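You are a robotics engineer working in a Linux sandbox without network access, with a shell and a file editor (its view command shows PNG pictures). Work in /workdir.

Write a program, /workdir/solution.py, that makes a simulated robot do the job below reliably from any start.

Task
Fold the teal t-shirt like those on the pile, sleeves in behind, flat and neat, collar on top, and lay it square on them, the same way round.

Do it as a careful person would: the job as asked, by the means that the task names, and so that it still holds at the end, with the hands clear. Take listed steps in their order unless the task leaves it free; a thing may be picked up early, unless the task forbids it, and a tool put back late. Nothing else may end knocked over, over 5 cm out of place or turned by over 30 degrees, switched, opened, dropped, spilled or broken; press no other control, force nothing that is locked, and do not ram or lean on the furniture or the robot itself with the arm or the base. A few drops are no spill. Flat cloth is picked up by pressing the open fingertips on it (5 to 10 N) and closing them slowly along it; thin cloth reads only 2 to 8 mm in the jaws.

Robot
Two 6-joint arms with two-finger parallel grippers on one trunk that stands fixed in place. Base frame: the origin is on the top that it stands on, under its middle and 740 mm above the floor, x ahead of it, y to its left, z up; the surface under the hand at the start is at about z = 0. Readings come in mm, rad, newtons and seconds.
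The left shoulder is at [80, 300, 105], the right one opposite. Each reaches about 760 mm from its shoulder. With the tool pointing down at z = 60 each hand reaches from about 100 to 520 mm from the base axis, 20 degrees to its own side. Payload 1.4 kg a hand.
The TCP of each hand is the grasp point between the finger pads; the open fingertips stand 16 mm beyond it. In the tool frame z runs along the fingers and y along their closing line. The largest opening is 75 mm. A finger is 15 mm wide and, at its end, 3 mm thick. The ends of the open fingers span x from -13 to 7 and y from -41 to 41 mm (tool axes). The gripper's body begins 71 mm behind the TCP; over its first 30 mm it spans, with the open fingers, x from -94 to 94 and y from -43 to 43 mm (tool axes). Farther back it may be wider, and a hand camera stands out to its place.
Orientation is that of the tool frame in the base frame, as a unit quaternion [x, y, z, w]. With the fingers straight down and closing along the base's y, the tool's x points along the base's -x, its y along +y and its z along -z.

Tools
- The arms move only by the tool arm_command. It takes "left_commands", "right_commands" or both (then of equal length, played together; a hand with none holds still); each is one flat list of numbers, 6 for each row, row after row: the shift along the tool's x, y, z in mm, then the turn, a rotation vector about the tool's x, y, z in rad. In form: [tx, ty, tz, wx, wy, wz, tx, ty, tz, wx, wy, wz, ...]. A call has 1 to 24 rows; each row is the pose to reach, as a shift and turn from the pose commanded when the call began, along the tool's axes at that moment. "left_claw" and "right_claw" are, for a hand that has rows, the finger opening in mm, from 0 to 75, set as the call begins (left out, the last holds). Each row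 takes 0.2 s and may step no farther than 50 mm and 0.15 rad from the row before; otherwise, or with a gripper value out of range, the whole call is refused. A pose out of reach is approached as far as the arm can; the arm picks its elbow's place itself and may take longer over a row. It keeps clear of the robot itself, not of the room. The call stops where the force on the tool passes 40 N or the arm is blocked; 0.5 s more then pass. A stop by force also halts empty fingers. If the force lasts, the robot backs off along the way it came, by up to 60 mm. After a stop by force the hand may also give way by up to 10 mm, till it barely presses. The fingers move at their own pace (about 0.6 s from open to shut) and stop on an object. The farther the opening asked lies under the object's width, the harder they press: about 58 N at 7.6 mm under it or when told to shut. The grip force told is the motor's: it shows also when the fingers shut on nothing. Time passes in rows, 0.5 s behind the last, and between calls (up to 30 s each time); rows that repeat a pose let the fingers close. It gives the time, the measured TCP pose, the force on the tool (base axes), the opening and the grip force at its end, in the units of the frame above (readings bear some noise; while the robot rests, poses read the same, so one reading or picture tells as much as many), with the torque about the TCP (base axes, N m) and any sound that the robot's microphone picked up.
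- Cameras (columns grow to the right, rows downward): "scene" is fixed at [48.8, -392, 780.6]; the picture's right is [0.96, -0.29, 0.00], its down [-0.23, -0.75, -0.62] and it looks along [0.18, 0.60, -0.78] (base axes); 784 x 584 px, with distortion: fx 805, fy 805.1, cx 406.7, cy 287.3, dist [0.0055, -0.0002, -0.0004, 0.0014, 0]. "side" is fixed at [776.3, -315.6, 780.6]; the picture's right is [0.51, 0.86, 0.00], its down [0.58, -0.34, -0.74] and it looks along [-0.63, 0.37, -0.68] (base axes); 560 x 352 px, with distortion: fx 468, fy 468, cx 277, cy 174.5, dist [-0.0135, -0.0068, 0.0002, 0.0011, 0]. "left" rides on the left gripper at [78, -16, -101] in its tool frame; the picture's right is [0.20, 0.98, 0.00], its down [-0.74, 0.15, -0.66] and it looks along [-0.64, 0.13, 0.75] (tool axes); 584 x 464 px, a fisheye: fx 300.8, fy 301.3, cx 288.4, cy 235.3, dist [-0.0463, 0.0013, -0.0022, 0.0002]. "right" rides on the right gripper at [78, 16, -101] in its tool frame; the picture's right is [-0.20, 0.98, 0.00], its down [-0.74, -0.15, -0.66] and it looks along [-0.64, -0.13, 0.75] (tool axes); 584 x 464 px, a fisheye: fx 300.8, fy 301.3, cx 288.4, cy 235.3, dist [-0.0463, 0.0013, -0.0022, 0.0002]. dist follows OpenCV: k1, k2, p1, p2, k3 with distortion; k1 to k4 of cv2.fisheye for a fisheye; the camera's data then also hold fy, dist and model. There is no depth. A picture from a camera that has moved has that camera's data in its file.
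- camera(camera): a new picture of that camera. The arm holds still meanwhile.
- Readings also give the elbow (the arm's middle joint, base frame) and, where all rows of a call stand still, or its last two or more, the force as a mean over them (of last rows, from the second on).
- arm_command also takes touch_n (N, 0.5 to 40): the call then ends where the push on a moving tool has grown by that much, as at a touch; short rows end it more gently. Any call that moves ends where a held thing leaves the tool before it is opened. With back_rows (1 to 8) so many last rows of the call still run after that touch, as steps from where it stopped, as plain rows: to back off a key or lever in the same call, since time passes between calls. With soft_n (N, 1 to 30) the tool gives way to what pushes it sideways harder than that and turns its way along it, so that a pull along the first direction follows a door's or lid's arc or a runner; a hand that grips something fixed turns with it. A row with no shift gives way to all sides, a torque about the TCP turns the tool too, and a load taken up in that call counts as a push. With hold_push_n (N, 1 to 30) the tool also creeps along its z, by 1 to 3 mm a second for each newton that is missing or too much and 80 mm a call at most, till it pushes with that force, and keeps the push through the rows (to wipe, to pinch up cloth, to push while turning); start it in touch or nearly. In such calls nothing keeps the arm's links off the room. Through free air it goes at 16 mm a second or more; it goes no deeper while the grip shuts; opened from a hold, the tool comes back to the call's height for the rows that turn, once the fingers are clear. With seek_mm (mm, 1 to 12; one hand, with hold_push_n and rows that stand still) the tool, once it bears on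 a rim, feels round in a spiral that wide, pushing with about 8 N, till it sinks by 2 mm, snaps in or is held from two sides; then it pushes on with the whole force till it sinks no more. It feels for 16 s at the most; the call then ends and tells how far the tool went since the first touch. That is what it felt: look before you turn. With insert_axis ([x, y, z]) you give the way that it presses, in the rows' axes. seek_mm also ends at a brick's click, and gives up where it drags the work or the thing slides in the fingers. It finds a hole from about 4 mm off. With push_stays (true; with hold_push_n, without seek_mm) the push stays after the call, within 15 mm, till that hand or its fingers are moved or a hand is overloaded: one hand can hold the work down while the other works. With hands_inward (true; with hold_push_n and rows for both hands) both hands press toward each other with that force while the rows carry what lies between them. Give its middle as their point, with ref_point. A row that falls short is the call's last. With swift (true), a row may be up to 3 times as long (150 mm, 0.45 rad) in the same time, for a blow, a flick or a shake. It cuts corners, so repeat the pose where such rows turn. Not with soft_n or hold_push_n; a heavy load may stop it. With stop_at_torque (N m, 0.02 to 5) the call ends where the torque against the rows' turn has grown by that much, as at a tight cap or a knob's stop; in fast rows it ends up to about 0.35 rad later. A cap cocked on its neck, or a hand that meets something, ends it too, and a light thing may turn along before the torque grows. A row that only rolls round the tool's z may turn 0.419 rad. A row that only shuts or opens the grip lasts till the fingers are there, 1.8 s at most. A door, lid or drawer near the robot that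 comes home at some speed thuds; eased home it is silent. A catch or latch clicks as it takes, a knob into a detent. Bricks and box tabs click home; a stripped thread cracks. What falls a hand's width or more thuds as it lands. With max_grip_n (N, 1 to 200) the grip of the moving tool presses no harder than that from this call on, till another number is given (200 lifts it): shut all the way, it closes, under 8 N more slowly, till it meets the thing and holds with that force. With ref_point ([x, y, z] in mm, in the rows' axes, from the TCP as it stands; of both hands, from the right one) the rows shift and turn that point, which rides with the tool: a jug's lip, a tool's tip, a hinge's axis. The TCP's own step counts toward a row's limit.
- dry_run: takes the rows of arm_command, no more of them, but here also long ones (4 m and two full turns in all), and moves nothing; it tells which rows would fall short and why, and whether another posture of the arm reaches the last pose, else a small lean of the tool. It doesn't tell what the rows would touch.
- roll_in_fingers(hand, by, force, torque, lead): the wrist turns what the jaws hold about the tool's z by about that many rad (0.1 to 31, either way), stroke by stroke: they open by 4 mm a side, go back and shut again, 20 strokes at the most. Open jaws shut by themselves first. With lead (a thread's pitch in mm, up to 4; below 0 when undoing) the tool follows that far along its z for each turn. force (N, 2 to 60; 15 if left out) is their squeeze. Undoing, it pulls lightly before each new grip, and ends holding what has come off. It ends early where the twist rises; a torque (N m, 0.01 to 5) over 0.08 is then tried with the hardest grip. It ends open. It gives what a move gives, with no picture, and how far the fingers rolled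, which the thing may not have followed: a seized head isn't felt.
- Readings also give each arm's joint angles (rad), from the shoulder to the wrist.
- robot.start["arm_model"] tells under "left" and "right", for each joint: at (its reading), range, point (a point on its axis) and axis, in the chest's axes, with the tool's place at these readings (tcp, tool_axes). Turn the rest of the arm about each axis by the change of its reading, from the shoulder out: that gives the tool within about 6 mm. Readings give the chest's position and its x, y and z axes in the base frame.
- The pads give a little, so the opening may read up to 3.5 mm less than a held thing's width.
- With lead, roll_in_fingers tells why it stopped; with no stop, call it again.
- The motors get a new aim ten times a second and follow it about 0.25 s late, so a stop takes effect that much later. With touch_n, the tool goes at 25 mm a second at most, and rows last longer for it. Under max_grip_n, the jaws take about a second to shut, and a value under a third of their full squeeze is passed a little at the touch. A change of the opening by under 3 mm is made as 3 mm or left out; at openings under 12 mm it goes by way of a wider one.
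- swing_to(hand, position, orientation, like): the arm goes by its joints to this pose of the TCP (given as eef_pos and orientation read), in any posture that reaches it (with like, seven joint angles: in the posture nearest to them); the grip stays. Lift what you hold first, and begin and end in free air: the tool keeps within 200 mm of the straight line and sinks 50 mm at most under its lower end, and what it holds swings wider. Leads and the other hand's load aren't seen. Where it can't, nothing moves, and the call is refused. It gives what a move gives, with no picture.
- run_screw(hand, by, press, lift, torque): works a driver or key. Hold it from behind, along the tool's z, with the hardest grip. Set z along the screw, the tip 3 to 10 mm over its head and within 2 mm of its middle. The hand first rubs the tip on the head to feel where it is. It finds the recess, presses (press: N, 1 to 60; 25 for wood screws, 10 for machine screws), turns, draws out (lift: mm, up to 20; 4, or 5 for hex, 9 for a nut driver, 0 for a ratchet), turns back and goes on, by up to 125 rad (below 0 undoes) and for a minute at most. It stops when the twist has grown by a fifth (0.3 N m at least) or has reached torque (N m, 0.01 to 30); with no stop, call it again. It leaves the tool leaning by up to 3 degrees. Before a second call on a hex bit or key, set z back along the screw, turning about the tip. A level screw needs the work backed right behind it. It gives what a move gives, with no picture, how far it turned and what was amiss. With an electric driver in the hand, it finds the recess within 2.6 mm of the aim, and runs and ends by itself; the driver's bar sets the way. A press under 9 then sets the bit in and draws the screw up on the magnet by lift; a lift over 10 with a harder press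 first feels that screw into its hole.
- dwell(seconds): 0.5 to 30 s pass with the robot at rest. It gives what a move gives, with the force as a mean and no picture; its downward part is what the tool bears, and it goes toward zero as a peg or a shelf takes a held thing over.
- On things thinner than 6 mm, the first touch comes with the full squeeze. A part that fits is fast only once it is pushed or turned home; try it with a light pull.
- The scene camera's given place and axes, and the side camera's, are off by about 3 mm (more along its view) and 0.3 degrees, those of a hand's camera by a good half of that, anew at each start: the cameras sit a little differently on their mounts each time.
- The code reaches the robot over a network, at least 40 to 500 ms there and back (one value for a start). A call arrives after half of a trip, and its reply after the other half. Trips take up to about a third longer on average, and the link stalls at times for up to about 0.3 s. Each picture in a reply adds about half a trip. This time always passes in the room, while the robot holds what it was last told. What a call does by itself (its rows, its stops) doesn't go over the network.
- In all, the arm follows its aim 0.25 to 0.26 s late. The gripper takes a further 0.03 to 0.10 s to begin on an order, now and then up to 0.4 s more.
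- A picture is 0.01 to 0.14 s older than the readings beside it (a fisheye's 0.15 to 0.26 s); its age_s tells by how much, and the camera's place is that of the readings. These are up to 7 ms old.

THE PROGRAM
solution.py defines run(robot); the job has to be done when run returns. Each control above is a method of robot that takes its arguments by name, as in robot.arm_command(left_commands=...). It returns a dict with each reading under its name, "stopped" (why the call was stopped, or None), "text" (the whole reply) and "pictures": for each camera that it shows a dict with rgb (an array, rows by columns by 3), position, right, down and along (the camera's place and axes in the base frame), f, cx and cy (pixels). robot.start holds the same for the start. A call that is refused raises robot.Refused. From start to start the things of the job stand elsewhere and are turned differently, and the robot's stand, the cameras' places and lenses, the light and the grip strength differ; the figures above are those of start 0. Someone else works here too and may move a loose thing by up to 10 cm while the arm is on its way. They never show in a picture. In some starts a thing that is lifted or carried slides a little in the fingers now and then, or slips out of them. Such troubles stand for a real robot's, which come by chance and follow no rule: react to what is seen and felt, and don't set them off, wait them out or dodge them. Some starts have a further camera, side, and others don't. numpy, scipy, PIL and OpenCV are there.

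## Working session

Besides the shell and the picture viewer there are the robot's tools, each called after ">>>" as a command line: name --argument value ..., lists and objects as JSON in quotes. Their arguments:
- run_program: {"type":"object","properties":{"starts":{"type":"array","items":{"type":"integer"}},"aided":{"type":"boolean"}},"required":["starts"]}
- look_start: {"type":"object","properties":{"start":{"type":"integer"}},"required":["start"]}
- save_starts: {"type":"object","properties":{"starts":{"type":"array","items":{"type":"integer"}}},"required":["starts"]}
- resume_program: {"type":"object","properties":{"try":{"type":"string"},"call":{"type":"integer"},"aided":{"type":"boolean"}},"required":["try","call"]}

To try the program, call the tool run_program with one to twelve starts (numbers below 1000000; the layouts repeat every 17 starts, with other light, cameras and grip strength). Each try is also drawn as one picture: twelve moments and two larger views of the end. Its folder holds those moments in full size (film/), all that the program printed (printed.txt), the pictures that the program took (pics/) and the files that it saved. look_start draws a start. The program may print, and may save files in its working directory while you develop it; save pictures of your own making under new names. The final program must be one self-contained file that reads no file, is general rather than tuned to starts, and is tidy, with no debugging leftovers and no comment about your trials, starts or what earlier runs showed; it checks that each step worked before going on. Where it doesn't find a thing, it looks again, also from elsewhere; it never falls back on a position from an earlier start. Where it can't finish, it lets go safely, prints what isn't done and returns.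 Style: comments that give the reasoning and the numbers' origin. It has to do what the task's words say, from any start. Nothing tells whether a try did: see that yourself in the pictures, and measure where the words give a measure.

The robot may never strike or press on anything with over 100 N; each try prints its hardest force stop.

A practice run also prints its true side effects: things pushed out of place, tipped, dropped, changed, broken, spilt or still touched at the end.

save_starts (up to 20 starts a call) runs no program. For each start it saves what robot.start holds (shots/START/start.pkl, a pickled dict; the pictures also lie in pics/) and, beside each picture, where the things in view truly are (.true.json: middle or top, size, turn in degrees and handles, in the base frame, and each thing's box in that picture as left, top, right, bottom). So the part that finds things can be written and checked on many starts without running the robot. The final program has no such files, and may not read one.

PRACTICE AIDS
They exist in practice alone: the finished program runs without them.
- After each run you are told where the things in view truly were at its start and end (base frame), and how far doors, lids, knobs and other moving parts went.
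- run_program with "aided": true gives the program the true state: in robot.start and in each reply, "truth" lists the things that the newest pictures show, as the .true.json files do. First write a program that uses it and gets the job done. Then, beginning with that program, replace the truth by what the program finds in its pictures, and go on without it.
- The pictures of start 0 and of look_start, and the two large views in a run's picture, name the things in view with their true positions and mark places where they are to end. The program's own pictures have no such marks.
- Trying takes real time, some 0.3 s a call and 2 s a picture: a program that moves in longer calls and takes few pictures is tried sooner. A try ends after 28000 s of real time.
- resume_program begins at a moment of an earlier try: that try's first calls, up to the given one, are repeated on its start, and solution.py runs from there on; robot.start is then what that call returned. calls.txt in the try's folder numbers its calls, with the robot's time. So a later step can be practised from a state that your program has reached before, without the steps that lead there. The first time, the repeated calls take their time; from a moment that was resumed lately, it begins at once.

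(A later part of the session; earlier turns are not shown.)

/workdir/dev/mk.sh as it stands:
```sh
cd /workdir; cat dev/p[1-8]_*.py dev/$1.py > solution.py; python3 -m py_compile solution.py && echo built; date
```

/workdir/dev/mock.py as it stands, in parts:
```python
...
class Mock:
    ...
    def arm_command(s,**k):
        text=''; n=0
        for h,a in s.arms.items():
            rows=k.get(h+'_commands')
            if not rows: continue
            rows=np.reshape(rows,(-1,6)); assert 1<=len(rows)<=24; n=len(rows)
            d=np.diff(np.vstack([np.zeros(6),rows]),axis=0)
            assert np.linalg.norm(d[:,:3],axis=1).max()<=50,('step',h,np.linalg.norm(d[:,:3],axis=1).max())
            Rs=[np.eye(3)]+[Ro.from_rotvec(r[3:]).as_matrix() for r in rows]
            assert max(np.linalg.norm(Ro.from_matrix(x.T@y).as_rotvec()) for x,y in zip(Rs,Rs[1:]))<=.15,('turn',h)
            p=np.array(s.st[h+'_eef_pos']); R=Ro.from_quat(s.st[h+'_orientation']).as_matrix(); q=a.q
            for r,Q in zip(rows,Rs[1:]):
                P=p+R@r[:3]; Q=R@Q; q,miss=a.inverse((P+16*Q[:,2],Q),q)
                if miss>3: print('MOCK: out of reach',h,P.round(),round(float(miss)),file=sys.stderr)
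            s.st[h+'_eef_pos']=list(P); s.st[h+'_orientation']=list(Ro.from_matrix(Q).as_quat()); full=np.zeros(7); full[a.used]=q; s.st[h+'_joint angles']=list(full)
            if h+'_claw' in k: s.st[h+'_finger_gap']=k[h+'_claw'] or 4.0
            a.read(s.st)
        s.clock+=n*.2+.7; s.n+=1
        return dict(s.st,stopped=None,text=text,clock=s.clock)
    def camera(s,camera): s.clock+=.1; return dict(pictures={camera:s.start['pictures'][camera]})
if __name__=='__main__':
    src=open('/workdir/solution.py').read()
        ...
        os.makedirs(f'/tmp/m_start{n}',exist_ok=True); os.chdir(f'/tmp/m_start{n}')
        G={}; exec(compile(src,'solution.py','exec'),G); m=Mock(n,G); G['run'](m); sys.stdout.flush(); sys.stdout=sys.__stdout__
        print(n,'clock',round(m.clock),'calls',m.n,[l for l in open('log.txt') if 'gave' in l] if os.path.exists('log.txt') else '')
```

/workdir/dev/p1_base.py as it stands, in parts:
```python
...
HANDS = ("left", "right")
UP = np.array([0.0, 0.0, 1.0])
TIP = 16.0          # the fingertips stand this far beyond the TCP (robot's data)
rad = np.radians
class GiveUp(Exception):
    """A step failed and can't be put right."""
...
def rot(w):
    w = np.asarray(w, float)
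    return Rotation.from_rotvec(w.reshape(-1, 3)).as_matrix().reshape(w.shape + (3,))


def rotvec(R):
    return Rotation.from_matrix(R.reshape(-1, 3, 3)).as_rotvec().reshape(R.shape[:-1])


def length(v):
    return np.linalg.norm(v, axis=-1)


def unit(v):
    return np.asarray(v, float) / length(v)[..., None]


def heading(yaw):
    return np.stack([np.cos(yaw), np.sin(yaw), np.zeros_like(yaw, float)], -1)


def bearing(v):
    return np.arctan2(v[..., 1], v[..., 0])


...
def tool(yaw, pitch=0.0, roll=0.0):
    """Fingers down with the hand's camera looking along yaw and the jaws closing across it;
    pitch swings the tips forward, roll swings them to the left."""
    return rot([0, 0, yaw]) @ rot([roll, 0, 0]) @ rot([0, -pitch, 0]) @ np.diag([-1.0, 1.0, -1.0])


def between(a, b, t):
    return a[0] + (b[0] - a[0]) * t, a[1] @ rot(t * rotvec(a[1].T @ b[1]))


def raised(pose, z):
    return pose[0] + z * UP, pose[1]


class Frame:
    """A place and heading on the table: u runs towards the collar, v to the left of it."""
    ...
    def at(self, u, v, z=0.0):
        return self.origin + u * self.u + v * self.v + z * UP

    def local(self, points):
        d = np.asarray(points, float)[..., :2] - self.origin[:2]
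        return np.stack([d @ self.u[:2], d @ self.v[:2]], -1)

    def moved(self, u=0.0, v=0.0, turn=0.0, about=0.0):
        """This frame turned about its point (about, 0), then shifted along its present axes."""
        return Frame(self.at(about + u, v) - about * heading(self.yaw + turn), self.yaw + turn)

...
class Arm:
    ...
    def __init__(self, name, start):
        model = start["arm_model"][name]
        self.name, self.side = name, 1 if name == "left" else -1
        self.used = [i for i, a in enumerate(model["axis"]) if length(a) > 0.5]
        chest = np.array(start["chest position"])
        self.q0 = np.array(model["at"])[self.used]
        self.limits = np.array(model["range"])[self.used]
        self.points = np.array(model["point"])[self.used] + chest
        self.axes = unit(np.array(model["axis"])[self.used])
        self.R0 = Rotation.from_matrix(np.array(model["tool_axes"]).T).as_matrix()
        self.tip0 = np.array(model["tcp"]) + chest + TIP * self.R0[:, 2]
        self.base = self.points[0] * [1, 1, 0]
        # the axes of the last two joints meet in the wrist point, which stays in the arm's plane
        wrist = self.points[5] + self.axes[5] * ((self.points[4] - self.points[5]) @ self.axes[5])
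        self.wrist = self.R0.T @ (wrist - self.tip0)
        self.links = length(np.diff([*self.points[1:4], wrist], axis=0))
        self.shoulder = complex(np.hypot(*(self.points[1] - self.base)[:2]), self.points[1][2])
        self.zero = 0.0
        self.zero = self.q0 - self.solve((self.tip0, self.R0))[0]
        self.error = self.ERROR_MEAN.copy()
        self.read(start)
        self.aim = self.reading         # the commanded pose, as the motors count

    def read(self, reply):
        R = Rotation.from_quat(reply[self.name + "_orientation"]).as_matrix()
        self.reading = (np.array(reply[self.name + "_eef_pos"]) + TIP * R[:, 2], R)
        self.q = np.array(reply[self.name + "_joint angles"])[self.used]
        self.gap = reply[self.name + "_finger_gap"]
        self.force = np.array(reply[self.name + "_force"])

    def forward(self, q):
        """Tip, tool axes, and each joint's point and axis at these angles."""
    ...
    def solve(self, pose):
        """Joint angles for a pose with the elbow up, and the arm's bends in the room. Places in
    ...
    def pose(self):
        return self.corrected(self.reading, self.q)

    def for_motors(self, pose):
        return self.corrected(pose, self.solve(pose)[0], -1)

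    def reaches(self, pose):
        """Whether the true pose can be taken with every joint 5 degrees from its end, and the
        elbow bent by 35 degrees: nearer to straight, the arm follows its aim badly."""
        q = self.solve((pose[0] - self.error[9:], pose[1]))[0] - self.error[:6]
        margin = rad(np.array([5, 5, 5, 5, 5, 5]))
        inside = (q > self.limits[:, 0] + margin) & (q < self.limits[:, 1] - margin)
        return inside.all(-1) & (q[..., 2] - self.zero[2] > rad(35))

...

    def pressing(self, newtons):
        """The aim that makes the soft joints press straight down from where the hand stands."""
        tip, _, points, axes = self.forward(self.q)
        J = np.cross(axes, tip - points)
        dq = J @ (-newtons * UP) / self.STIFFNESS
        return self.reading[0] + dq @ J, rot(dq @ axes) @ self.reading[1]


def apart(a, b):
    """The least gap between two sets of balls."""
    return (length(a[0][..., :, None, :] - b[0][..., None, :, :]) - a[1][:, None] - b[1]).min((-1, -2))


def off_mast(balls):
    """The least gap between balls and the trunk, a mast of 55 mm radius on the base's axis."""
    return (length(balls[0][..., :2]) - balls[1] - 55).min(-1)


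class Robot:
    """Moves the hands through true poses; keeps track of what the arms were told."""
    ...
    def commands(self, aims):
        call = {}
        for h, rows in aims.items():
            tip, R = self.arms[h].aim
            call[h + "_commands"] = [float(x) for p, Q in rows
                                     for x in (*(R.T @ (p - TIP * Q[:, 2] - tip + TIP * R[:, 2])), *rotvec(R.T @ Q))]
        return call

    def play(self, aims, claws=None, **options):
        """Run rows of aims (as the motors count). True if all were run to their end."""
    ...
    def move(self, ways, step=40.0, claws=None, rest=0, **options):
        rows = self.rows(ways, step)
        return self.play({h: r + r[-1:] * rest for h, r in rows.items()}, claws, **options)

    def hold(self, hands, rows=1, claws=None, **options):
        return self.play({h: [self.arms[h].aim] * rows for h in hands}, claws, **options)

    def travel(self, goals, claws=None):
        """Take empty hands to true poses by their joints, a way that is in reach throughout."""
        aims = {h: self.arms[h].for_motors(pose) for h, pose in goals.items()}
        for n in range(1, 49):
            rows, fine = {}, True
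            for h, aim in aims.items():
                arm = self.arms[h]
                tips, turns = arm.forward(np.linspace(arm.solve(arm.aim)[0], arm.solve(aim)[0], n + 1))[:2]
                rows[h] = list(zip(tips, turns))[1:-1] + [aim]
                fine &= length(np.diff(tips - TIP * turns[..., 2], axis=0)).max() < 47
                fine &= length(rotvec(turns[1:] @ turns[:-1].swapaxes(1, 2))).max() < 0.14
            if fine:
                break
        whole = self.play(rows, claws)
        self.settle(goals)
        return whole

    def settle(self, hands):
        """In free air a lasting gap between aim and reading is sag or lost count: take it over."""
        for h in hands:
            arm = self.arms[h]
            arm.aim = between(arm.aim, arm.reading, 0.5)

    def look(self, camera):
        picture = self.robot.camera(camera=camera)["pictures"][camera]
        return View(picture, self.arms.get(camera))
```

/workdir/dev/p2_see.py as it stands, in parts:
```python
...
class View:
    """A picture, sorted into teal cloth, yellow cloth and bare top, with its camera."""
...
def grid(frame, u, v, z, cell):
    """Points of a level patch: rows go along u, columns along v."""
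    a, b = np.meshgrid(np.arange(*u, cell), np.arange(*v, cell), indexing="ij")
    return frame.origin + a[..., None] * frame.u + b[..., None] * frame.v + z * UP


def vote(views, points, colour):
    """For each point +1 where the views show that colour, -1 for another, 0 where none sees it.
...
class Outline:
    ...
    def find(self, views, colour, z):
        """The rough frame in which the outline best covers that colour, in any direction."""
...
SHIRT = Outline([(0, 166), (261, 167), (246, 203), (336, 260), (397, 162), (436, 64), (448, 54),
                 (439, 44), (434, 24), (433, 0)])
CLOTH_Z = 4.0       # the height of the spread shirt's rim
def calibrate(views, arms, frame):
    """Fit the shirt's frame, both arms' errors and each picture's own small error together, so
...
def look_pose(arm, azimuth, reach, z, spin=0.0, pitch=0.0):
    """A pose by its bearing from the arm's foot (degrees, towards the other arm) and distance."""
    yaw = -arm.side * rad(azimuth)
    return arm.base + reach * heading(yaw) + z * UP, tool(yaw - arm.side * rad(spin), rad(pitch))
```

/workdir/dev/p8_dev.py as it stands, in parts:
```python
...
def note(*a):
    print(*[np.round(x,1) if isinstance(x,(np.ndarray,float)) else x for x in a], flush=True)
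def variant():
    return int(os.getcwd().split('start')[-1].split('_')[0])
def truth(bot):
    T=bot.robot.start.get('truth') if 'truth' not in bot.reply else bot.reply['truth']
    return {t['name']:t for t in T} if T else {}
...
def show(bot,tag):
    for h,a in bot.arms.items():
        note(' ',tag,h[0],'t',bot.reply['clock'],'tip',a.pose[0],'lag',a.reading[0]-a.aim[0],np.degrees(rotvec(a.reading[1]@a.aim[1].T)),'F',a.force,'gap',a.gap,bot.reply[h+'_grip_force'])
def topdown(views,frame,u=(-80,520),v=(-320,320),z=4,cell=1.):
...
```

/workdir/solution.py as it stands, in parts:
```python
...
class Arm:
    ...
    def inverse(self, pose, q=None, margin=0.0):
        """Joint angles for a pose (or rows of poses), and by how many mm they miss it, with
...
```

```bash
cd /workdir/dev; python3 - <<'E'
s=open('p1_base.py').read()
a=s.index('    def pressing(self, newtons):'); b=s.index('def apart(a, b):')
s=s[:a]+'''    def pressing(self, pose, newtons):
        """The aim that makes the soft joints press straight down while the hand is at that pose."""
        tip, R = self.for_motors(pose)
        _, _, points, axes = self.forward(self.solve((tip, R))[0])
        J = np.cross(axes, tip - points)
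        dq = J @ (-newtons * UP) / self.STIFFNESS
        return tip + dq @ J, rot(dq @ axes) @ R


'''+s[b:]
s=s.replace('''a mast of 55 mm radius on the base's axis."""
    return (length(balls[0][..., :2]) - balls[1] - 55).min(-1)''','''a mast of 40 mm radius on the base's axis."""
    return (length(balls[0][..., :2]) - balls[1] - 40).min(-1)''')
a=s.index('    def travel(self, goals, claws=None):'); b=s.index('    def settle(self, hands):')
s=s[:a]+'''    def sweep(self, legs):
        """Rows that take each hand by its joints from one aim to another: in reach throughout."""
        ends = {h: [self.arms[h].solve(aim)[0] for aim in leg] for h, leg in legs.items()}
        ways = {h: self.arms[h].forward(np.linspace(*ends[h], 41))[:2] for h in legs}
        n = int(max(max(length(np.diff(tips - TIP * R[..., 2], axis=0)).max() / 47,
                        length(rotvec(R[1:] @ R[:-1].swapaxes(1, 2))).max() / 0.14)
                    for tips, R in ways.values()) * 40) + 1
        return {h: list(zip(*self.arms[h].forward(np.linspace(*ends[h], n + 1)[1:-1])[:2])) + [legs[h][1]]
                if n > 1 else [legs[h][1]] for h in legs}

    def room(self, rows):
        """The least gap that rows leave between the arms, to the mast, and over cloth and pile."""
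        balls = []
        for h, arm in self.arms.items():
            tips, turns = zip(*rows.get(h, [arm.aim]))
            balls.append(arm.balls((np.array(tips), np.array(turns))))
        low = min(min(p[2] for p, _ in way) - min(way[0][0][2], way[-1][0][2], 90) + 15 for way in rows.values())
        return min(apart(*balls).min(), low, *(off_mast(b).min() for b in balls))

    def travel(self, goals, claws=None):
        """Take empty hands to true poses, straight or with one or both first drawing back."""
        now = {h: self.arms[h].aim for h in goals}
        aims = {h: self.arms[h].for_motors(pose) for h, pose in goals.items()}
        back = {h: self.arms[h].for_motors(self.arms[h].park) for h in goals}
        high = {h: raised(between(now[h], aims[h], 0.5), 70) for h in goals}
        vias = [[], [high], *([{**now, h: back[h]}, {**aims, h: back[h]}] for h in goals), [back]]
        best = (-np.inf, None)
        for via in vias:
            stops = [now, *via, aims]
            legs = [self.sweep({h: (a[h], b[h]) for h in goals}) for a, b in zip(stops, stops[1:])]
            rows = {h: [row for leg in legs for row in leg[h]] for h in goals}
            gap = self.room(rows)
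            if gap > best[0]:
                best = (gap, rows)
            if gap > min(10, self.room({h: [aims[h]] for h in goals}) - 2, self.room({h: [now[h]] for h in goals}) - 2):
                break
        whole = self.play(best[1], claws)
        self.settle(goals)
        return whole

'''+s[b:]
s=s.replace('''        self.error = self.ERROR_MEAN.copy()
''','''        self.error = self.ERROR_MEAN.copy()
        self.park = self.base + [230, self.side * 20, 150], tool(self.side * 0.09)     # out of the way
''')
open('p1_base.py','w').write(s)
E
cat > p3_cloth.py <<'E'


# ---------------------------------------------------------------- planning

def dense(corners, step=25.0):
    """Points along a polygonal way; its first three coordinates measure the step."""
    corners = np.array(corners, float)
    legs = [np.linspace(a, b, int(length((b - a)[:3]) / step) + 2)[1:] for a, b in zip(corners, corners[1:])]
    return np.vstack([corners[:1], *legs])


def leaned(arm, points, plain):
    """The tool axes for a way, each leaning away from the arm's foot as little as its reach
    needs; the leans; and whether all is in reach. Plain may hold several sets of axes."""
    leans = rad(np.arange(0, 61, 6))
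    hinge = unit(np.cross(points - arm.base, UP))
    tried = rot(hinge[:, None] * leans[:, None]) @ plain[..., None, :, :]
    good = arm.reaches((points[:, None], tried))
    need = leans[good.argmax(-1)]
    way = np.r_[0, np.cumsum(length(np.diff(points, axis=0)))]
    lean = (need[..., None, :] - abs(way - way[:, None]) * rad(0.25)).max(-1)     # a degree in 4 mm at most
    return rot(hinge * lean[..., None]) @ plain, lean, good.any(-1).all(-1)


class Way:
    """One hand's poses from a pinch to its letting go, and how awkward they are."""

    def __init__(self, arm, points, axes, cost):
        self.arm, self.points, self.axes, self.cost = arm, points, axes, cost
        self.poses = list(zip(points, axes))


def ways(arm, points, line, turns):
    """The ways in which a hand can pinch at the first point, with both fingertips level and the
    jaws closing across the line, and then follow the points while it makes these turns."""
    options = [(line + flip + rad(skew), rad(pitch), 2 * abs(skew) + abs(pitch) * (0.6 if pitch > 0 else 1))
               for flip in (0, np.pi) for skew in (0, -10, 10, -20, 20) for pitch in (-20, -10, 0, 10, 20, 28, 36)]
    grips, costs = np.array([tool(yaw, pitch) for yaw, pitch, _ in options]), np.array([o[2] for o in options])
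    fit = arm.reaches((points[0], grips))
    if not fit.any():
        return []
    axes, lean, fit2 = leaned(arm, points, rot(turns) @ grips[fit][:, None])
    axes[:, 0] = grips[fit]
    fit2 &= off_mast(arm.balls((points, axes))).min(-1) > 0
    twist = abs(arm.solve((points, axes))[0][..., 5]).max(-1)
    costs = costs[fit] + np.degrees(lean[:, 0] + lean[:, -1] / 2 + lean.max(-1) / 4 + twist / 20)
    return sorted((Way(arm, points, a, c) for a, c in zip(axes[fit2], costs[fit2])), key=lambda way: way.cost)


def pair(arms, tracks, line, turns):
    """The least awkward ways for both hands along two tracks that keep the arms 15 mm apart."""
    pairs = []
    for hands in (HANDS, HANDS[::-1]):
        first, second = (ways(arms[h], track, line, turns) for h, track in zip(hands, tracks))
        for way in first + second if first and second else []:
            way.balls = way.arm.balls((way.points[::2], way.axes[::2]))
        pairs += [(a, b) for a in first for b in second]
    for a, b in sorted(pairs, key=lambda p: p[0].cost + p[1].cost):
        if apart(a.balls, b.balls).min() > 15:
            return a, b
    return None


def tow_way(grip, axis, goal, goal_axis, drawbar=198.0):
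    """Where to lead the gripped corner, and the heading of the packet's axis on the way. Towed
    cloth follows like a trailer whose axle lies a drawbar behind the grip, so the axle is given
    the gentlest cubic curve between its two places, and the grip runs ahead on its tangent."""
    a, b = grip + drawbar * heading(axis), goal + drawbar * heading(goal_axis)
    t = np.linspace(0, 1, 41)[:, None]
    handles = length(b - a) * np.arange(0.2, 1.0, 0.05)
    best = (np.inf,)
    for first in handles:
        for second in handles:
            p, q = a - first * heading(axis), b + second * heading(goal_axis)
            axle = (1 - t) ** 3 * a + 3 * t * (1 - t) ** 2 * p + 3 * t * t * (1 - t) * q + t ** 3 * b
            back = np.unwrap(bearing(-((1 - t) ** 2 * (p - a) + 2 * t * (1 - t) * (q - p) + t * t * (b - q))))
            hitch = np.arctan(drawbar * abs(np.diff(back)) / length(np.diff(axle, axis=0))).max()
            if hitch < best[0]:
                best = (hitch, axle - drawbar * heading(back), back)
    return best
E
cat > e7.py <<'E'


def tr(bot,f,tag=''):
    t=truth(bot).get('teal t-shirt')
    if not t: return
    note('   own',tag,f.local(np.array(t['own_corners'])).round().astype(int).tolist(),'z',[int(c[2]) for c in t['own_corners']],'neck',f.local(np.array(t['neck'])).round().astype(int),'top',t['top_z'],'open',t['lies_open'])
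    return t
def pinch(bot,plan,opening,z,n=7):
    H=[w.arm.name for w in plan]; P={w.arm.name:(w.points[0]*[1,1,0]+z*UP,w.axes[0]) for w in plan}
    bot.travel({h:raised(P[h],55) for h in H},claws={h:opening for h in H})
    rows=bot.rows({h:[raised(P[h],22),raised(P[h],6)] for h in H},20)
    for h in H:
        goal=bot.arms[h].pressing(P[h],n); rows[h]+=[between(rows[h][-1],goal,t) for t in (.35,.7,1)]
    bot.play(rows); show(bot,'press')
    bot.hold(H,1,claws={h:0 for h in H}); show(bot,'shut')
    note('   off',[(bot.arms[h].pose[0]-P[h][0]).round().tolist() for h in H])
def let_go(bot,H,opening=25):
    A=bot.arms
    bot.hold(H,1,claws={h:opening for h in H})
    bot.move({h:[(A[h].pose[0]-A[h].pose[1][:,2]*s+z*UP,A[h].pose[1]) for s,z in ((15,2),(40,20))] for h in H},step=25)
def fold(bot,ends,out,way,opening,z,tag,spread=0,pics=False,f=None,need=2.6):
    # way: (s along out, z, tilt)
    along=unit(ends[1]-ends[0]); W=dense([(s,0,h,t,k) for (s,h,t),k in zip([(0,z,0)]+way,[0,0]+[1]*20)],28)
    tracks=[e*[1,1,0]+W[:,:1]*out+W[:,2:3]*UP+sg*spread*W[:,4:5]*along for e,sg in zip(ends,(-1,1))]
    t0=time.process_time(); plan=pair(bot.arms,tracks,bearing(along),rad(W[:,3:4])*np.cross(UP,out))
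    if not plan: raise GiveUp('no plan '+tag)
    note(tag,'plan',[(w.arm.name,round(w.cost),w.points[0].round().tolist(),round(np.degrees(bearing(-w.axes[0][:,0]))),round(np.degrees(np.arccos(-w.axes[0][2,2])))) for w in plan],round(time.process_time()-t0,2))
    pinch(bot,plan,opening,z)
    top=int(np.argmax(W[:,2]))+1
    if pics:
        bot.move({w.arm.name:w.poses[1:top] for w in plan},step=30); show(bot,'top'); [bot.look(c) for c in bot.fixed]; tr(bot,f,'top')
    bot.move({w.arm.name:w.poses[top if pics else 1:] for w in plan},step=30); show(bot,'down')
    let_go(bot,HANDS)
def under(H,inward,end,z0,tilt): return [(0,28,0),(-inward,H,0),(-inward+35,H-25,0),(end-15,z0+15,tilt*.9),(end,z0,tilt)]
def glance(bot,h,point,z=150,yaw=None):
    a=bot.arms[h]; other=bot.arms[[o for o in HANDS if o!=h][0]]
    yaw=bearing(point-a.base) if yaw is None else yaw
    p=(point*[1,1,0]+z*UP-30*heading(yaw))[None]
    bot.travel({h:(p[0],leaned(a,p,tool(yaw)[None])[0][0]),other.name:other.park},claws={k:0 for k in HANDS})
    return bot.look(h)
def keep(name,views): pickle.dump([(v.picture,v.camera()) for v in views],open(name+'.pkl','wb'))
def corner(views,f,u):
    P=grid(f,u,(-200,200),12,2.); m=(vote(views,P,'teal')>.5).astype('u1'); m=cv2.morphologyEx(m,cv2.MORPH_OPEN,np.ones((7,7),'u1'))
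    c=max(cv2.findContours(m,cv2.RETR_EXTERNAL,cv2.CHAIN_APPROX_NONE)[0],key=cv2.contourArea)[:,0]
    i=np.argsort(c.sum(1))[:8]; return P[c[i,1],c[i,0]].mean(0)*[1,1,0]
def run(robot):
    k=(variant()-4)//17%12
    import sys; sys.stdout=open('log.txt','w'); note('variant',k)
    bot=Robot(robot); A=bot.arms
    views=[View(robot.start['pictures'][c],A.get(c)) for c in robot.start['pictures']]
    for a in [(15,330,125,35),(55,170,130,-35),(30,400,100,10,20)]:
        bot.travel({h:look_pose(A[h],*a) for h in HANDS},claws={h:0 for h in HANDS}); views+=[bot.look(h) for h in HANDS]
    f,sc=SHIRT.find(views,'teal',CLOTH_Z); f,sh=calibrate(views,A,f); f0=f; note(f,bot.reply['clock']); pile=Frame((348,-330),rad(24))
    pickle.dump({h:A[h].error for h in HANDS},open('err.pkl','wb'))
    def refit(f,side):
        bot.look('right'); t=tr(bot,f0,'side')
        if not t: return f
        hem=f.local(np.array(t['own_corners']))[0 if side<0 else 1]; hem=f.at(hem[0],hem[1]+side*166)
        return Frame(hem,bearing(np.array(t['neck'])-hem))
    def centre(f):
        bot.look('right'); t=tr(bot,f0,'side')
        return f.moved(0,f.local(np.array(t['neck']))[1]) if t else f
    def side(f,s,vh=90,vs=90,tilt=0,u=(50,385),op=40,z=3,pics=False):
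        fold(bot,[f.at(u[0],s*vh),f.at(u[1],s*vs)],s*f.v,under(168,190,-14,8 if z<5 else 14,tilt),op,z,'side',pics=pics,f=f0)
    try:
        if k<8:
            vh,vs={4:(76,88),5:(82,86)}.get(k,(90,90))
            side(f,-1,vh,vs); f=refit(f,-1); side(f,1,vh,vs); f=centre(f)
            v,op,H,tilt={0:(72,70,178,0),1:(72,70,178,40),2:(72,70,155,40),3:(72,70,122,40),4:(64,70,168,40),5:(66,55,175,40),6:(58,70,168,40),7:(72,70,168,40)}[k]
            if k<7:
                end=50 if k!=3 else 20
                fold(bot,[f.at(210,v),f.at(210,-v)],-f.u,under(H,130,end,20,tilt),op,7,'half',3,True,f0); u0=210-end-25
            else:
                fold(bot,[f.at(112,v),f.at(112,-v)],-f.u,under(92,100,-20,16,30),60,7,'tuck',3,True,f0)
                arc=[(100-100*np.cos(a),16+100*np.sin(a),40*a/np.pi) for a in np.linspace(.3,np.pi-.05,8)]
                fold(bot,[f.at(222,v),f.at(222,-v)],-f.u,arc,60,7,'arc',3,True,f0); u0=5
        else:
            if k>9: side(f,1); f=refit(f,1)
            vs=(110,-110) if k<10 else (68,-110)
            fold(bot,[f.at(210,v) for v in vs],-f.u,under(190 if k<10 else 178,110,70,14,40),40 if k<10 else 65,4,'half',3,True,f0); u0=125
            f=centre(f); views=[glance(bot,'right',f.at(u0+110,0))]; cv2.imwrite('mid.png',topdown(views,f,(u0-60,u0+340),(-280,280),10))
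            op=(60,45)[k%2]
            for s in (1,-1) if k<10 else (-1,):
                side(f,s,u=(u0+35,u0+190),op=op,z=6,pics=True,tilt=(0,25)[k%2]); f=centre(f)
        views=[glance(bot,'left',f.at(u0+115,0)),glance(bot,'right',f.at(u0+115,0))]; keep('half',views); tr(bot,f,'half')
        cv2.imwrite('half.png',topdown(views,f,(u0-80,u0+320),(-200,200),15))
        a=A['right']; C=corner(views,f,(u0-100,u0+330)); note('corner',f.local(C)); dg=np.arctan2(189,229); depth=22
        hitch,P,back=tow_way(C+depth*heading(f.yaw+dg),f.yaw+dg,pile.at(-114,-94)+(depth+5)*heading(pile.yaw+dg),pile.yaw+dg); note('hitch',np.degrees(hitch))
        W=dense([np.r_[P[0]+10*UP,0],np.r_[P[0]+30*UP,0]]+[np.r_[p+UP*z,b-back[0]] for p,b,z in list(zip(P,back,np.minimum(66,30+np.arange(41)*6)))[2::2]]+[np.r_[P[-1]+56*UP,back[-1]-back[0]]],40)
        way=ways(a,W[:,:3],f.yaw+dg+np.pi/2,W[:,3:]*UP)[0]
        pinch(bot,[way],55,10); bot.move({'right':way.poses[1:]},step=40); show(bot,'end'); let_go(bot,['right'],28)
        views=[glance(bot,'right',pile.origin,200,pile.yaw-rad(80))]
        bot.travel({'right':look_pose(a,-40,200,130)}); views+=[bot.look(c) for c in bot.fixed]; keep('end',views); tr(bot,pile,'end')
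        cv2.imwrite('end.png',topdown(views,pile,(-200,200),(-200,200),55))
    except GiveUp as e: note('gave up',e)
E
python3 - <<'E'
s=open('/workdir/dev/mock.py').read()
s=s.replace("""q,miss=a.inverse((P+16*Q[:,2],Q),q)
                if miss>3:""","""q=a.solve((P+16*Q[:,2],Q))[0]; miss=np.linalg.norm(a.forward(np.clip(q,a.limits[:,0],a.limits[:,1]))[0]-P-16*Q[:,2])
                if miss>3:""")
s=s.replace("def camera(s,camera): s.clock+=.1; return dict(pictures={camera:s.start['pictures'][camera]})","def camera(s,camera): s.clock+=.1; return dict(pictures={camera:s.start['pictures'][camera]})\n    def dry_run(s,**k): return dict(text='',stopped=None)")
s=s.replace("m=Mock(n,G); G['run'](m)","m=Mock(n,G); patch(G,n); G['run'](m)")
s=s.replace("if __name__=='__main__':","""def patch(G,n):
    from off import LAY
    L=LAY[n%17]; f=G['Frame'](L[0],np.radians(L[1]))
    G['calibrate']=lambda *a:(f,[]); G['SHIRT'].find=lambda *a:(f,1); G['truth']=lambda b:{}
    G['corner']=lambda v,f,u:f.at(u[0]+100,-90)
if __name__=='__main__':""")
open('/workdir/dev/mock.py','w').write(s)
E
sh mk.sh e7; python3 mock.py 4 21 38 55 72 89 106 123 140 157 174 191; grep -h plan /tmp/m_start{4,21,123,140,157,174}/log.txt; grep -h hitch /tmp/m_start{4,123,140}/log.txt
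```

```text
built
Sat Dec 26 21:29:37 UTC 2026
4 clock 78 calls 34 []
21 clock 78 calls 34 []
38 clock 77 calls 34 []
55 clock 77 calls 34 []
72 clock 69 calls 32 []
89 clock 69 calls 32 []
106 clock 73 calls 33 []
123 clock 91 calls 42 []
side plan [('right', 18, [250.0, -46.0, 3.0], 15, 20), ('left', 25, [573.0, 41.0, 3.0], 15, 36)] 0.1
side plan [('right', 6, [203.0, 128.0, 3.0], 15, 0), ('left', 22, [527.0, 215.0, 3.0], 15, 20)] 0.1
half plan [('left', 7, [362.0, 152.0, 7.0], -75, 0), ('right', 33, [399.0, 13.0, 7.0], 105, 36)] 0.1
side plan [('right', 18, [250.0, -46.0, 3.0], 15, 20), ('left', 25, [573.0, 41.0, 3.0], 15, 36)] 0.1
side plan [('right', 6, [203.0, 128.0, 3.0], 15, 0), ('left', 22, [527.0, 215.0, 3.0], 15, 20)] 0.1
half plan [('left', 7, [362.0, 152.0, 7.0], -75, 0), ('right', 33, [399.0, 13.0, 7.0], 105, 36)] 0.1
side plan [('right', 18, [250.0, -46.0, 3.0], 15, 20), ('left', 25, [573.0, 41.0, 3.0], 15, 36)] 0.1
side plan [('right', 6, [203.0, 128.0, 3.0], 15, 0), ('left', 22, [527.0, 215.0, 3.0], 15, 20)] 0.1
tuck plan [('left', 8, [268.0, 127.0, 7.0], -75, 10), ('right', 20, [305.0, -13.0, 7.0], 105, 28)] 0.2
arc plan [('left', 24, [374.0, 155.0, 7.0], -75, 36), ('right', 9, [411.0, 16.0, 7.0], 105, 10)] 0.1
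half plan [('left', 7, [352.0, 189.0, 4.0], -75, 0), ('right', 23, [409.0, -24.0, 4.0], -75, 10)] 0.1
hitch 38.2
hitch 58.8MOCK: out of reach right [284.  69.  85.] 4
MOCK: out of reach right [300.  61.  85.] 6
MOCK: out of reach right [317.  52.  84.] 8
MOCK: out of reach right [334.  44.  84.] 10
MOCK: out of reach right [351.  36.  83.] 12
MOCK: out of reach right [368.  28.  83.] 15
MOCK: out of reach right [384.  21.  82.] 17
MOCK: out of reach right [400.  14.  82.] 19
MOCK: out of reach right [400.  14.  82.] 19
MOCK: out of reach right [400.  14.  82.] 19
MOCK: out of reach right [400.  14.  82.] 19
MOCK: out of reach right [400.  14.  82.] 19
MOCK: out of reach right [400.  14.  82.] 19
MOCK: out of reach right [400.  14.  82.] 19
MOCK: out of reach right [400.  14.  82.] 19
MOCK: out of reach right [400.  14.  82.] 19
MOCK: out of reach right [400.  14.  82.] 19
MOCK: out of reach right [400.  14.  82.] 19
MOCK: out of reach right [400.  14.  82.] 19
MOCK: out of reach right [400.  14.  82.] 19
solution.py:651: RuntimeWarning: invalid value encountered in arccos
  note(tag,'plan',[(w.arm.name,round(w.cost),w.points[0].round().tolist(),round(np.degrees(bearing(-w.axes[0][:,0]))),round(np.degrees(np.arccos(-w.axes[0][2,2])))) for w in plan],round(time.process_time()-t0,2))
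Traceback (most recent call last):
  File "/workdir/dev/mock.py", line 39, in <module>
    G={}; exec(compile(src,'solution.py','exec'),G); m=Mock(n,G); patch(G,n); G['run'](m); sys.stdout.flush(); sys.stdout=sys.__stdout__
                                                                              ~~~~~~~~^^^
  File "solution.py", line 708, in run
    side(f,s,u=(u0+35,u0+190),op=op,z=6,pics=True,tilt=(0,25)[k%2]); f=centre(f)
    ~~~~^^^^^^^^^^^^^^^^^^^^^^^^^^^^^^^^^^^^^^^^^^^^^^^^^^^^^^^^^^^
  File "solution.py", line 688, in side
    fold(bot,[f.at(u[0],s*vh),f.at(u[1],s*vs)],s*f.v,under(168,190,-14,8 if z<5 else 14,tilt),op,z,'side',pics=pics,f=f0)
    ~~~~^^^^^^^^^^^^^^^^^^^^^^^^^^^^^^^^^^^^^^^^^^^^^^^^^^^^^^^^^^^^^^^^^^^^^^^^^^^^^^^^^^^^^^^^^^^^^^^^^^^^^^^^^^^^^^^^^
  File "solution.py", line 651, in fold
    note(tag,'plan',[(w.arm.name,round(w.cost),w.points[0].round().tolist(),round(np.degrees(bearing(-w.axes[0][:,0]))),round(np.degrees(np.arccos(-w.axes[0][2,2])))) for w in plan],round(time.process_time()-t0,2))
                                                                                                                        ~~~~~^^^^^^^^^^^^^^^^^^^^^^^^^^^^^^^^^^^^^^^^
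ValueError: cannot convert float NaN to integer
grep: /tmp/m_start157/log.txt: No such file or directory
grep: /tmp/m_start174/log.txt: No such file or directory
```

```bash
cd /workdir/dev; sed -i 's/np.arccos(-w.axes\[0\]\[2,2\])/np.arccos(min(1,-w.axes[0][2,2]))/' e7.py; python3 - <<'E'
s=open('/workdir/dev/mock.py').read()
s=s.replace("""print('MOCK: out of reach',h,P.round(),round(float(miss)),file=sys.stderr)""","""print('MOCK: out of reach',h,P.round(),round(float(miss)),np.degrees(q).round(),[f.name+str(f.lineno) for f in __import__('traceback').extract_stack()[1:-1]],file=sys.stderr); break""")
open('/workdir/dev/mock.py','w').write(s)
E
sh mk.sh e7; python3 mock.py 123 140 157 174 191 2>&1 | cut -c1-250; grep -h "plan\|gave" /tmp/m_start{140,157,174,191}/log.txt
```

```text
built
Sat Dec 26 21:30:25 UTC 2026
123 clock 91 calls 42 []
140 clock 38 calls 18 ['gave up no plan side\n']
157 clock 38 calls 18 ['gave up no plan side\n']
174 clock 40 calls 18 ['gave up no plan side\n']
191 clock 40 calls 18 ['gave up no plan side\n']
half plan [('left', 7, [352.0, 189.0, 4.0], -75, 0), ('right', 23, [409.0, -24.0, 4.0], -75, 10)] 0.1
side plan [('right', 63, [309.0, 156.0, 6.0], 35, 36), ('left', 52, [459.0, 196.0, 6.0], -5, 0)] 0.1
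gave up no plan side
half plan [('left', 7, [352.0, 189.0, 4.0], -75, 0), ('right', 23, [409.0, -24.0, 4.0], -75, 10)] 0.1
side plan [('right', 67, [309.0, 156.0, 6.0], 35, 36), ('left', 52, [459.0, 196.0, 6.0], -5, 0)] 0.1
gave up no plan side
side plan [('right', 6, [203.0, 128.0, 3.0], 15, 0), ('left', 22, [527.0, 215.0, 3.0], 15, 20)] 0.1
half plan [('left', 21, [363.0, 148.0, 4.0], -75, 28), ('right', 12, [409.0, -24.0, 4.0], 105, 0)] 0.1
gave up no plan side
side plan [('right', 6, [203.0, 128.0, 3.0], 15, 0), ('left', 22, [527.0, 215.0, 3.0], 15, 20)] 0.1
half plan [('left', 21, [363.0, 148.0, 4.0], -75, 28), ('right', 12, [409.0, -24.0, 4.0], 105, 0)] 0.2
gave up no plan side
```

```bash
cd /workdir/dev; python3 - <<'E'
s=open('e7.py').read()
s=s.replace("""spread=0,pics=False,f=None,need=2.6):""","""spread=0,pics=False,f=None,turn=0):""")
s=s.replace("""    t0=time.process_time(); plan=pair(bot.arms,tracks,bearing(along),rad(W[:,3:4])*np.cross(UP,out))
""","""    turns=rad(W[:,3:4])*np.cross(UP,out)
    if turn:
        i=int(np.argmax(W[:,2])); c=(tracks[0][i]+tracks[1][i])/2; ang=np.r_[np.zeros(i+1),np.linspace(0,turn,8)[1:],np.full(len(W)-i-1,turn)]
        idx=np.r_[np.arange(i+1),[i]*7,np.arange(i+1,len(W))]; Q=rot(ang[:,None]*UP)
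        tracks=[c+(Q@(t[idx]-c)[...,None])[...,0] for t in tracks]; turns=rotvec(Q@rot(turns[idx])); W=W[idx]
    t0=time.process_time(); plan=pair(bot.arms,tracks,bearing(along),turns)
""")
s=s.replace("""under(190 if k<10 else 178,110,70,14,40),40 if k<10 else 65,4,'half',3,True,f0); u0=125
""","""under(190 if k<10 else 178,130,50,14,40),40 if k<10 else 65,4,'half',3,True,f0,rad(45)); u0=145
            f=f.moved(0,sum(vs)/2).moved(turn=rad(45),about=340).moved(0,-sum(vs)/2)
""")
open('e7.py','w').write(s)
E
sh mk.sh e7; python3 mock.py 72 89 106 140 157 174 191 2>&1 | cut -c1-250; grep -h "plan\|gave" /tmp/m_start{72,140,157,174,191}/log.txt
```

```text
built
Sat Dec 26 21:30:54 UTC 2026
MOCK: out of reach left [295.  -9.  81.] 16 [ 63.  47.  54.  92. 126.  42.] ['run709', 'fold662', 'let_go644', 'move271', 'play246']
MOCK: out of reach left [317.  28.  94.] 14 [ 57.  43.  58.  91. 122.  38.] ['run711', 'glance668', 'travel312', 'play246']
MOCK: out of reach left [317.  28.  94.] 14 [ 57.  43.  58.  91. 122.  38.] ['run714', 'side693', 'fold657', 'pinch634', 'travel312', 'play246']
MOCK: out of reach left [274.  26. 110.] 22 [ 63.  38.  64.  93. 121.  37.] ['run714', 'side693', 'fold662', 'let_go644', 'move271', 'play246']
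MOCK: out of reach left [295.  -9.  81.] 16 [ 63.  47.  54.  92. 126.  42.] ['run709', 'fold662', 'let_go644', 'move271', 'play246']
MOCK: out of reach left [317.  28.  94.] 14 [ 57.  43.  58.  91. 122.  38.] ['run711', 'glance668', 'travel312', 'play246']
MOCK: out of reach left [317.  28.  94.] 14 [ 57.  43.  58.  91. 122.  38.] ['run714', 'side693', 'fold657', 'pinch634', 'travel312', 'play246']
MOCK: out of reach left [294.  48.  60.] 24 [ 65.  49.  69.  94. 140.  44.] ['run714', 'side693', 'fold662', 'let_go644', 'move271', 'play246']
72 clock 69 calls 32 []
89 clock 69 calls 32 []
106 clock 73 calls 33 []
140 clock 46 calls 19 ['gave up no plan side\n']
157 clock 46 calls 19 ['gave up no plan side\n']
174 clock 37 calls 17 ['gave up no plan side\n']
191 clock 37 calls 17 ['gave up no plan side\n']
side plan [('right', 23, [246.0, -32.0, 3.0], 13, 28), ('left', 25, [573.0, 43.0, 3.0], 13, 36)] 0.1
side plan [('right', 5, [207.0, 114.0, 3.0], 17, 0), ('left', 19, [527.0, 213.0, 3.0], 17, 10)] 0.1
half plan [('left', 12, [364.0, 144.0, 7.0], -75, 10), ('right', 33, [397.0, 21.0, 7.0], 105, 36)] 0.1
half plan [('left', 13, [352.0, 189.0, 4.0], -75, 0), ('right', 21, [409.0, -24.0, 4.0], -75, 0)] 0.2
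side plan [('right', 25, [348.0, 22.0, 6.0], 60, 36), ('left', 14, [426.0, 157.0, 6.0], -120, 0)] 0.2
gave up no plan side
half plan [('left', 13, [352.0, 189.0, 4.0], -75, 0), ('right', 21, [409.0, -24.0, 4.0], -75, 0)] 0.1
side plan [('right', 25, [348.0, 22.0, 6.0], 60, 36), ('left', 14, [426.0, 157.0, 6.0], -120, 0)] 0.2
gave up no plan side
side plan [('right', 6, [203.0, 128.0, 3.0], 15, 0), ('left', 22, [527.0, 215.0, 3.0], 15, 20)] 0.1
half plan [('left', 21, [363.0, 148.0, 4.0], -75, 28), ('right', 19, [409.0, -24.0, 4.0], -75, 0)] 0.2
gave up no plan side
side plan [('right', 6, [203.0, 128.0, 3.0], 15, 0), ('left', 22, [527.0, 215.0, 3.0], 15, 20)] 0.1
half plan [('left', 21, [363.0, 148.0, 4.0], -75, 28), ('right', 19, [409.0, -24.0, 4.0], -75, 0)] 0.1
gave up no plan side
```

```bash
cd /workdir/dev; python3 - <<'E'
s=open('e7.py').read()
a=s.index('def let_go'); b=s.index('def glance')
s=s[:a]+'''def fold(bot,ends,out,way,opening,z,tag,spread=0,pics=False,f=None,to=None):
    # way: (s along out, z, tilt, share of the move to the new place)
    mid=(ends[0]+ends[1])/2*[1,1,0]; half=(ends[1]-ends[0])/2; shift,turn=(to[0]-mid,to[1]) if to else (0*mid,0)
    far=length(shift)+abs(turn)*200+1e-3
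    W=dense([(s,m*far,h,t,k) for (s,h,t,m),k in zip([(0,z,0,0)]+way,[0,0]+[1]*20)],28); n=len(W)
    t=rad(W[-1,3]); W=np.vstack([W]+[W[-1]+[d*np.sin(t),0,d*np.cos(t)+e,0,0] for d,e in ((15,2),(40,20))])
    Q=rot(W[:,1:2]/far*turn*UP)
    tracks=[mid+W[:,1:2]/far*shift+(Q@(W[:,:1]*out+W[:,2:3]*UP+sg*(half+spread*W[:,4:5]*unit(half)))[...,None])[...,0] for sg in (-1,1)]
    t0=time.process_time(); plan=pair(bot.arms,tracks,bearing(half),rotvec(Q@rot(rad(W[:,3:4])*np.cross(UP,out))))
    if not plan: raise GiveUp('no plan '+tag)
    note(tag,'plan',[(w.arm.name,round(w.cost),w.points[0].round().tolist(),round(np.degrees(bearing(-w.axes[0][:,0]))),round(np.degrees(np.arccos(min(1,-w.axes[0][2,2]))))) for w in plan],round(time.process_time()-t0,2))
    pinch(bot,plan,opening,z)
    top=int(np.argmax(W[:,2]))+1
    if pics:
        bot.move({w.arm.name:w.poses[1:top] for w in plan},step=30); show(bot,'top'); [bot.look(c) for c in bot.fixed]; tr(bot,f,'top')
    bot.move({w.arm.name:w.poses[top if pics else 1:n] for w in plan},step=30); show(bot,'down')
    bot.hold(HANDS,1,claws={h:25 for h in HANDS}); bot.move({w.arm.name:w.poses[n:] for w in plan},step=30)
def under(H,inward,end,z0,tilt,back=None):
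    back=inward if back is None else back
    return [(0,28,0,0),(-inward,H,0,0),(-back,H,0,1),(-back+35,H-25,0,1),(end-15,z0+15,tilt*.9,1),(end,z0,tilt,1)]
'''+s[b:]
s=s.replace("16+100*np.sin(a),40*a/np.pi)","16+100*np.sin(a),40*a/np.pi,0)")
a=s.index("            fold(bot,[f.at(210,v) for v in vs]"); b=s.index("            f=centre(f); views=[glance")
s=s[:a]+'''            g=Frame((350,10),rad(75)).moved(-315)
            fold(bot,[f.at(210,v) for v in vs],-f.u,under(190 if k<10 else 178,60,0,14,40,180),40 if k<10 else 65,4,'half',3,True,f0,(g.at(210,sum(vs)/2),g.yaw-f.yaw)); u0=195; f=g
'''+s[b:]
s=s.replace("show(bot,'end'); let_go(bot,['right'],28)","show(bot,'end'); bot.hold(['right'],1,claws={'right':28}); bot.move({'right':[raised(way.poses[-1],60)]})")
open('e7.py','w').write(s)
E
sh mk.sh e7; python3 mock.py 4 21 38 55 72 89 106 123 140 157 174 191 2>&1 | cut -c1-250; grep -h "plan\|gave\|hitch" /tmp/m_start{38,140,157,174,191}/log.txt
```

```text
built
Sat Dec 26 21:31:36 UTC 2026
MOCK: out of reach right [369.  29.  83.] 5 [ 50.  54.  35.  89.  90. -40.] ['run698', 'fold652', 'pinch634', 'travel312', 'play246']
MOCK: out of reach right [369.  29.  83.] 5 [ 50.  54.  35.  89.  90. -40.] ['run698', 'fold652', 'pinch634', 'travel312', 'play246']
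MOCK: out of reach right [369.  29.  83.] 5 [ 50.  54.  35.  89.  90. -40.] ['run698', 'fold652', 'pinch634', 'travel312', 'play246']
MOCK: out of reach right [369.  29.  83.] 5 [ 50.  54.  35.  89.  90. -40.] ['run698', 'fold652', 'pinch634', 'travel312', 'play246']
MOCK: out of reach right [369.  29.  83.] 5 [ 50.  54.  35.  89.  90. -40.] ['run698', 'fold652', 'pinch634', 'travel312', 'play246']
MOCK: out of reach right [369.  29.  83.] 5 [ 50.  54.  35.  89.  90. -40.] ['run698', 'fold652', 'pinch634', 'travel312', 'play246']
MOCK: out of reach left [456.  53.  81.] 7 [ 37.  54.  36.  90.  90. -68.] ['run711', 'side690', 'fold652', 'pinch634', 'travel312', 'play246']
MOCK: out of reach left [454. 108. 104.] 4 [ 31.  47.  44.  89.  90. -58.] ['run711', 'side690', 'fold652', 'pinch634', 'travel312', 'play246']
4 clock 78 calls 34 []
21 clock 78 calls 34 []
38 clock 78 calls 34 []
55 clock 77 calls 34 []
72 clock 73 calls 33 []
89 clock 69 calls 32 []
106 clock 78 calls 34 []
123 clock 96 calls 43 []
140 clock 76 calls 36 []
157 clock 76 calls 36 []
174 clock 75 calls 35 []
191 clock 75 calls 35 []
side plan [('right', 18, [250.0, -46.0, 3.0], 15, 20), ('left', 28, [573.0, 41.0, 3.0], 15, 36)] 0.2
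side plan [('right', 9, [203.0, 128.0, 3.0], 15, 0), ('left', 22, [527.0, 215.0, 3.0], 15, 20)] 0.1
half plan [('left', 25, [362.0, 152.0, 7.0], -75, 36), ('right', 14, [399.0, 13.0, 7.0], 105, 0)] 0.2
hitch 38.2
half plan [('left', 30, [352.0, 189.0, 4.0], -75, 0), ('right', 16, [409.0, -24.0, 4.0], -75, 0)] 0.1
side plan [('right', 19, [241.0, -49.0, 6.0], 75, 28), ('left', 14, [281.0, 101.0, 6.0], -105, 10)] 0.2
side plan [('right', 8, [415.0, -95.0, 6.0], 75, 10), ('left', 21, [455.0, 54.0, 6.0], -105, 28)] 0.1
hitch 43.6
half plan [('left', 30, [352.0, 189.0, 4.0], -75, 0), ('right', 16, [409.0, -24.0, 4.0], -75, 0)] 0.1
side plan [('right', 19, [241.0, -49.0, 6.0], 75, 28), ('left', 14, [281.0, 101.0, 6.0], -105, 10)] 0.1
side plan [('right', 24, [415.0, -95.0, 6.0], 75, 36), ('left', 27, [455.0, 54.0, 6.0], -105, 0)] 0.1
hitch 43.6
side plan [('right', 9, [203.0, 128.0, 3.0], 15, 0), ('left', 22, [527.0, 215.0, 3.0], 15, 20)] 0.1
half plan [('left', 38, [363.0, 148.0, 4.0], -75, 20), ('right', 27, [409.0, -24.0, 4.0], -75, 10)] 0.2
side plan [('right', 8, [415.0, -95.0, 6.0], 75, 10), ('left', 21, [455.0, 54.0, 6.0], -105, 28)] 0.1
hitch 43.6
side plan [('right', 9, [203.0, 128.0, 3.0], 15, 0), ('left', 22, [527.0, 215.0, 3.0], 15, 20)] 0.1
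half plan [('left', 38, [363.0, 148.0, 4.0], -75, 20), ('right', 27, [409.0, -24.0, 4.0], -75, 10)] 0.1
side plan [('right', 24, [415.0, -95.0, 6.0], 75, 36), ('left', 27, [455.0, 54.0, 6.0], -105, 0)] 0.1
hitch 43.6
```

```bash
cd /workdir/dev; python3 - <<'E'
s=open('p3_cloth.py').read()
s=s.replace("2 * abs(skew) + abs(pitch) * (0.6 if pitch > 0 else 1))","2 * abs(skew) + pitch ** 2 / (50 if pitch > 0 else 20))")
s=s.replace("fit = arm.reaches((points[0], grips))","fit = arm.reaches((points[0], grips)) & arm.reaches((points[0] + 45 * UP, grips))")
open('p3_cloth.py','w').write(s)
s=open('e7.py').read()
s=s.replace("""    rows=bot.rows({h:[raised(P[h],22)""","""    d=bot.robot.dry_run(**bot.commands({w.arm.name:[w.arm.for_motors(p) for p in w.poses[::len(w.poses)//24+1]] for w in plan})); note('  dry',d['text'][:300])
    rows=bot.rows({h:[raised(P[h],22)""")
open('e7.py','w').write(s)
E
sh mk.sh e7; python3 mock.py 4 21 38 55 72 89 106 123 140 157 174 191 2>&1 | cut -c1-250; grep -h "plan\|gave\|hitch" /tmp/m_start{38,123,140}/log.txt
```

```text
built
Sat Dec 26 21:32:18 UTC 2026
4 clock 72 calls 33 []
21 clock 73 calls 33 []
38 clock 72 calls 33 []
55 clock 72 calls 33 []
72 clock 73 calls 33 []
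89 clock 69 calls 32 []
106 clock 68 calls 32 []
123 clock 91 calls 42 []
140 clock 76 calls 36 []
157 clock 81 calls 36 []
174 clock 75 calls 35 []
191 clock 75 calls 35 []
side plan [('right', 9, [250.0, -46.0, 3.0], 15, 0), ('left', 67, [573.0, 41.0, 3.0], -5, 36)] 0.1
side plan [('right', 5, [203.0, 128.0, 3.0], 15, 10), ('left', 18, [527.0, 215.0, 3.0], 15, 20)] 0.1
half plan [('left', 13, [362.0, 152.0, 7.0], -75, 20), ('right', 20, [399.0, 13.0, 7.0], 105, 20)] 0.1
hitch 38.2
side plan [('right', 9, [250.0, -46.0, 3.0], 15, 0), ('left', 67, [573.0, 41.0, 3.0], -5, 36)] 0.1
side plan [('right', 5, [203.0, 128.0, 3.0], 15, 10), ('left', 18, [527.0, 215.0, 3.0], 15, 20)] 0.1
tuck plan [('left', 11, [268.0, 127.0, 7.0], -75, 20), ('right', 11, [305.0, -13.0, 7.0], 105, 20)] 0.1
arc plan [('left', 29, [374.0, 155.0, 7.0], -75, 36), ('right', 11, [411.0, 16.0, 7.0], 105, 20)] 0.0
hitch 58.8
half plan [('left', 28, [352.0, 189.0, 4.0], -75, 10), ('right', 16, [409.0, -24.0, 4.0], -75, 0)] 0.1
side plan [('right', 12, [241.0, -49.0, 6.0], 75, 20), ('left', 16, [281.0, 101.0, 6.0], -105, 20)] 0.1
side plan [('right', 10, [415.0, -95.0, 6.0], 75, 20), ('left', 12, [455.0, 54.0, 6.0], -105, 20)] 0.1
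hitch 43.6
```

```bash
cd /workdir/dev; python3 - <<'E'
s=open('p3_cloth.py').read()
s=s.replace("arm.reaches((points[0] + 45 * UP, grips))","arm.reaches(hover((points[0], grips)))")
s=s.replace('''class Way:''','''def hover(pose):
    """The pose from which a hand comes down to this one: 55 mm back, partly along its fingers."""
    return pose[0] - 35 * pose[1][..., 2] + 20 * UP, pose[1]


class Way:''')
open('p3_cloth.py','w').write(s)
s=open('e7.py').read()
s=s.replace("bot.travel({h:raised(P[h],55) for h in H}","bot.travel({h:hover(P[h]) for h in H}").replace("{h:[raised(P[h],22),raised(P[h],6)] for h in H}","{h:[raised(P[h],18),raised(P[h],7)] for h in H}")
open('e7.py','w').write(s)
E
sh mk.sh e7; python3 mock.py 4 21 38 55 72 89 106 123 140 157 174 191 2>&1 | cut -c1-250; grep -h "plan\|gave\|hitch" /tmp/m_start{38,72}/log.txt
```

```text
built
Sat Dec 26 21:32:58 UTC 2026
4 clock 68 calls 32 []
21 clock 69 calls 32 []
38 clock 68 calls 32 []
55 clock 68 calls 32 []
72 clock 69 calls 32 []
89 clock 69 calls 32 []
106 clock 69 calls 32 []
123 clock 87 calls 41 []
140 clock 76 calls 36 []
157 clock 81 calls 36 []
174 clock 75 calls 35 []
191 clock 75 calls 35 []
side plan [('right', 9, [250.0, -46.0, 3.0], 15, 10), ('left', 47, [573.0, 41.0, 3.0], 5, 36)] 0.1
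side plan [('right', 5, [203.0, 128.0, 3.0], 15, 10), ('left', 18, [527.0, 215.0, 3.0], 15, 20)] 0.1
half plan [('left', 13, [362.0, 152.0, 7.0], -75, 20), ('right', 20, [399.0, 13.0, 7.0], 105, 20)] 0.1
hitch 38.2
side plan [('right', 22, [246.0, -32.0, 3.0], 13, 28), ('left', 32, [573.0, 43.0, 3.0], 13, 36)] 0.1
side plan [('right', 5, [207.0, 114.0, 3.0], 17, 10), ('left', 18, [527.0, 213.0, 3.0], 17, 20)] 0.1
half plan [('left', 20, [364.0, 144.0, 7.0], -75, 28), ('right', 20, [397.0, 21.0, 7.0], 105, 20)] 0.1
hitch 38.2
```

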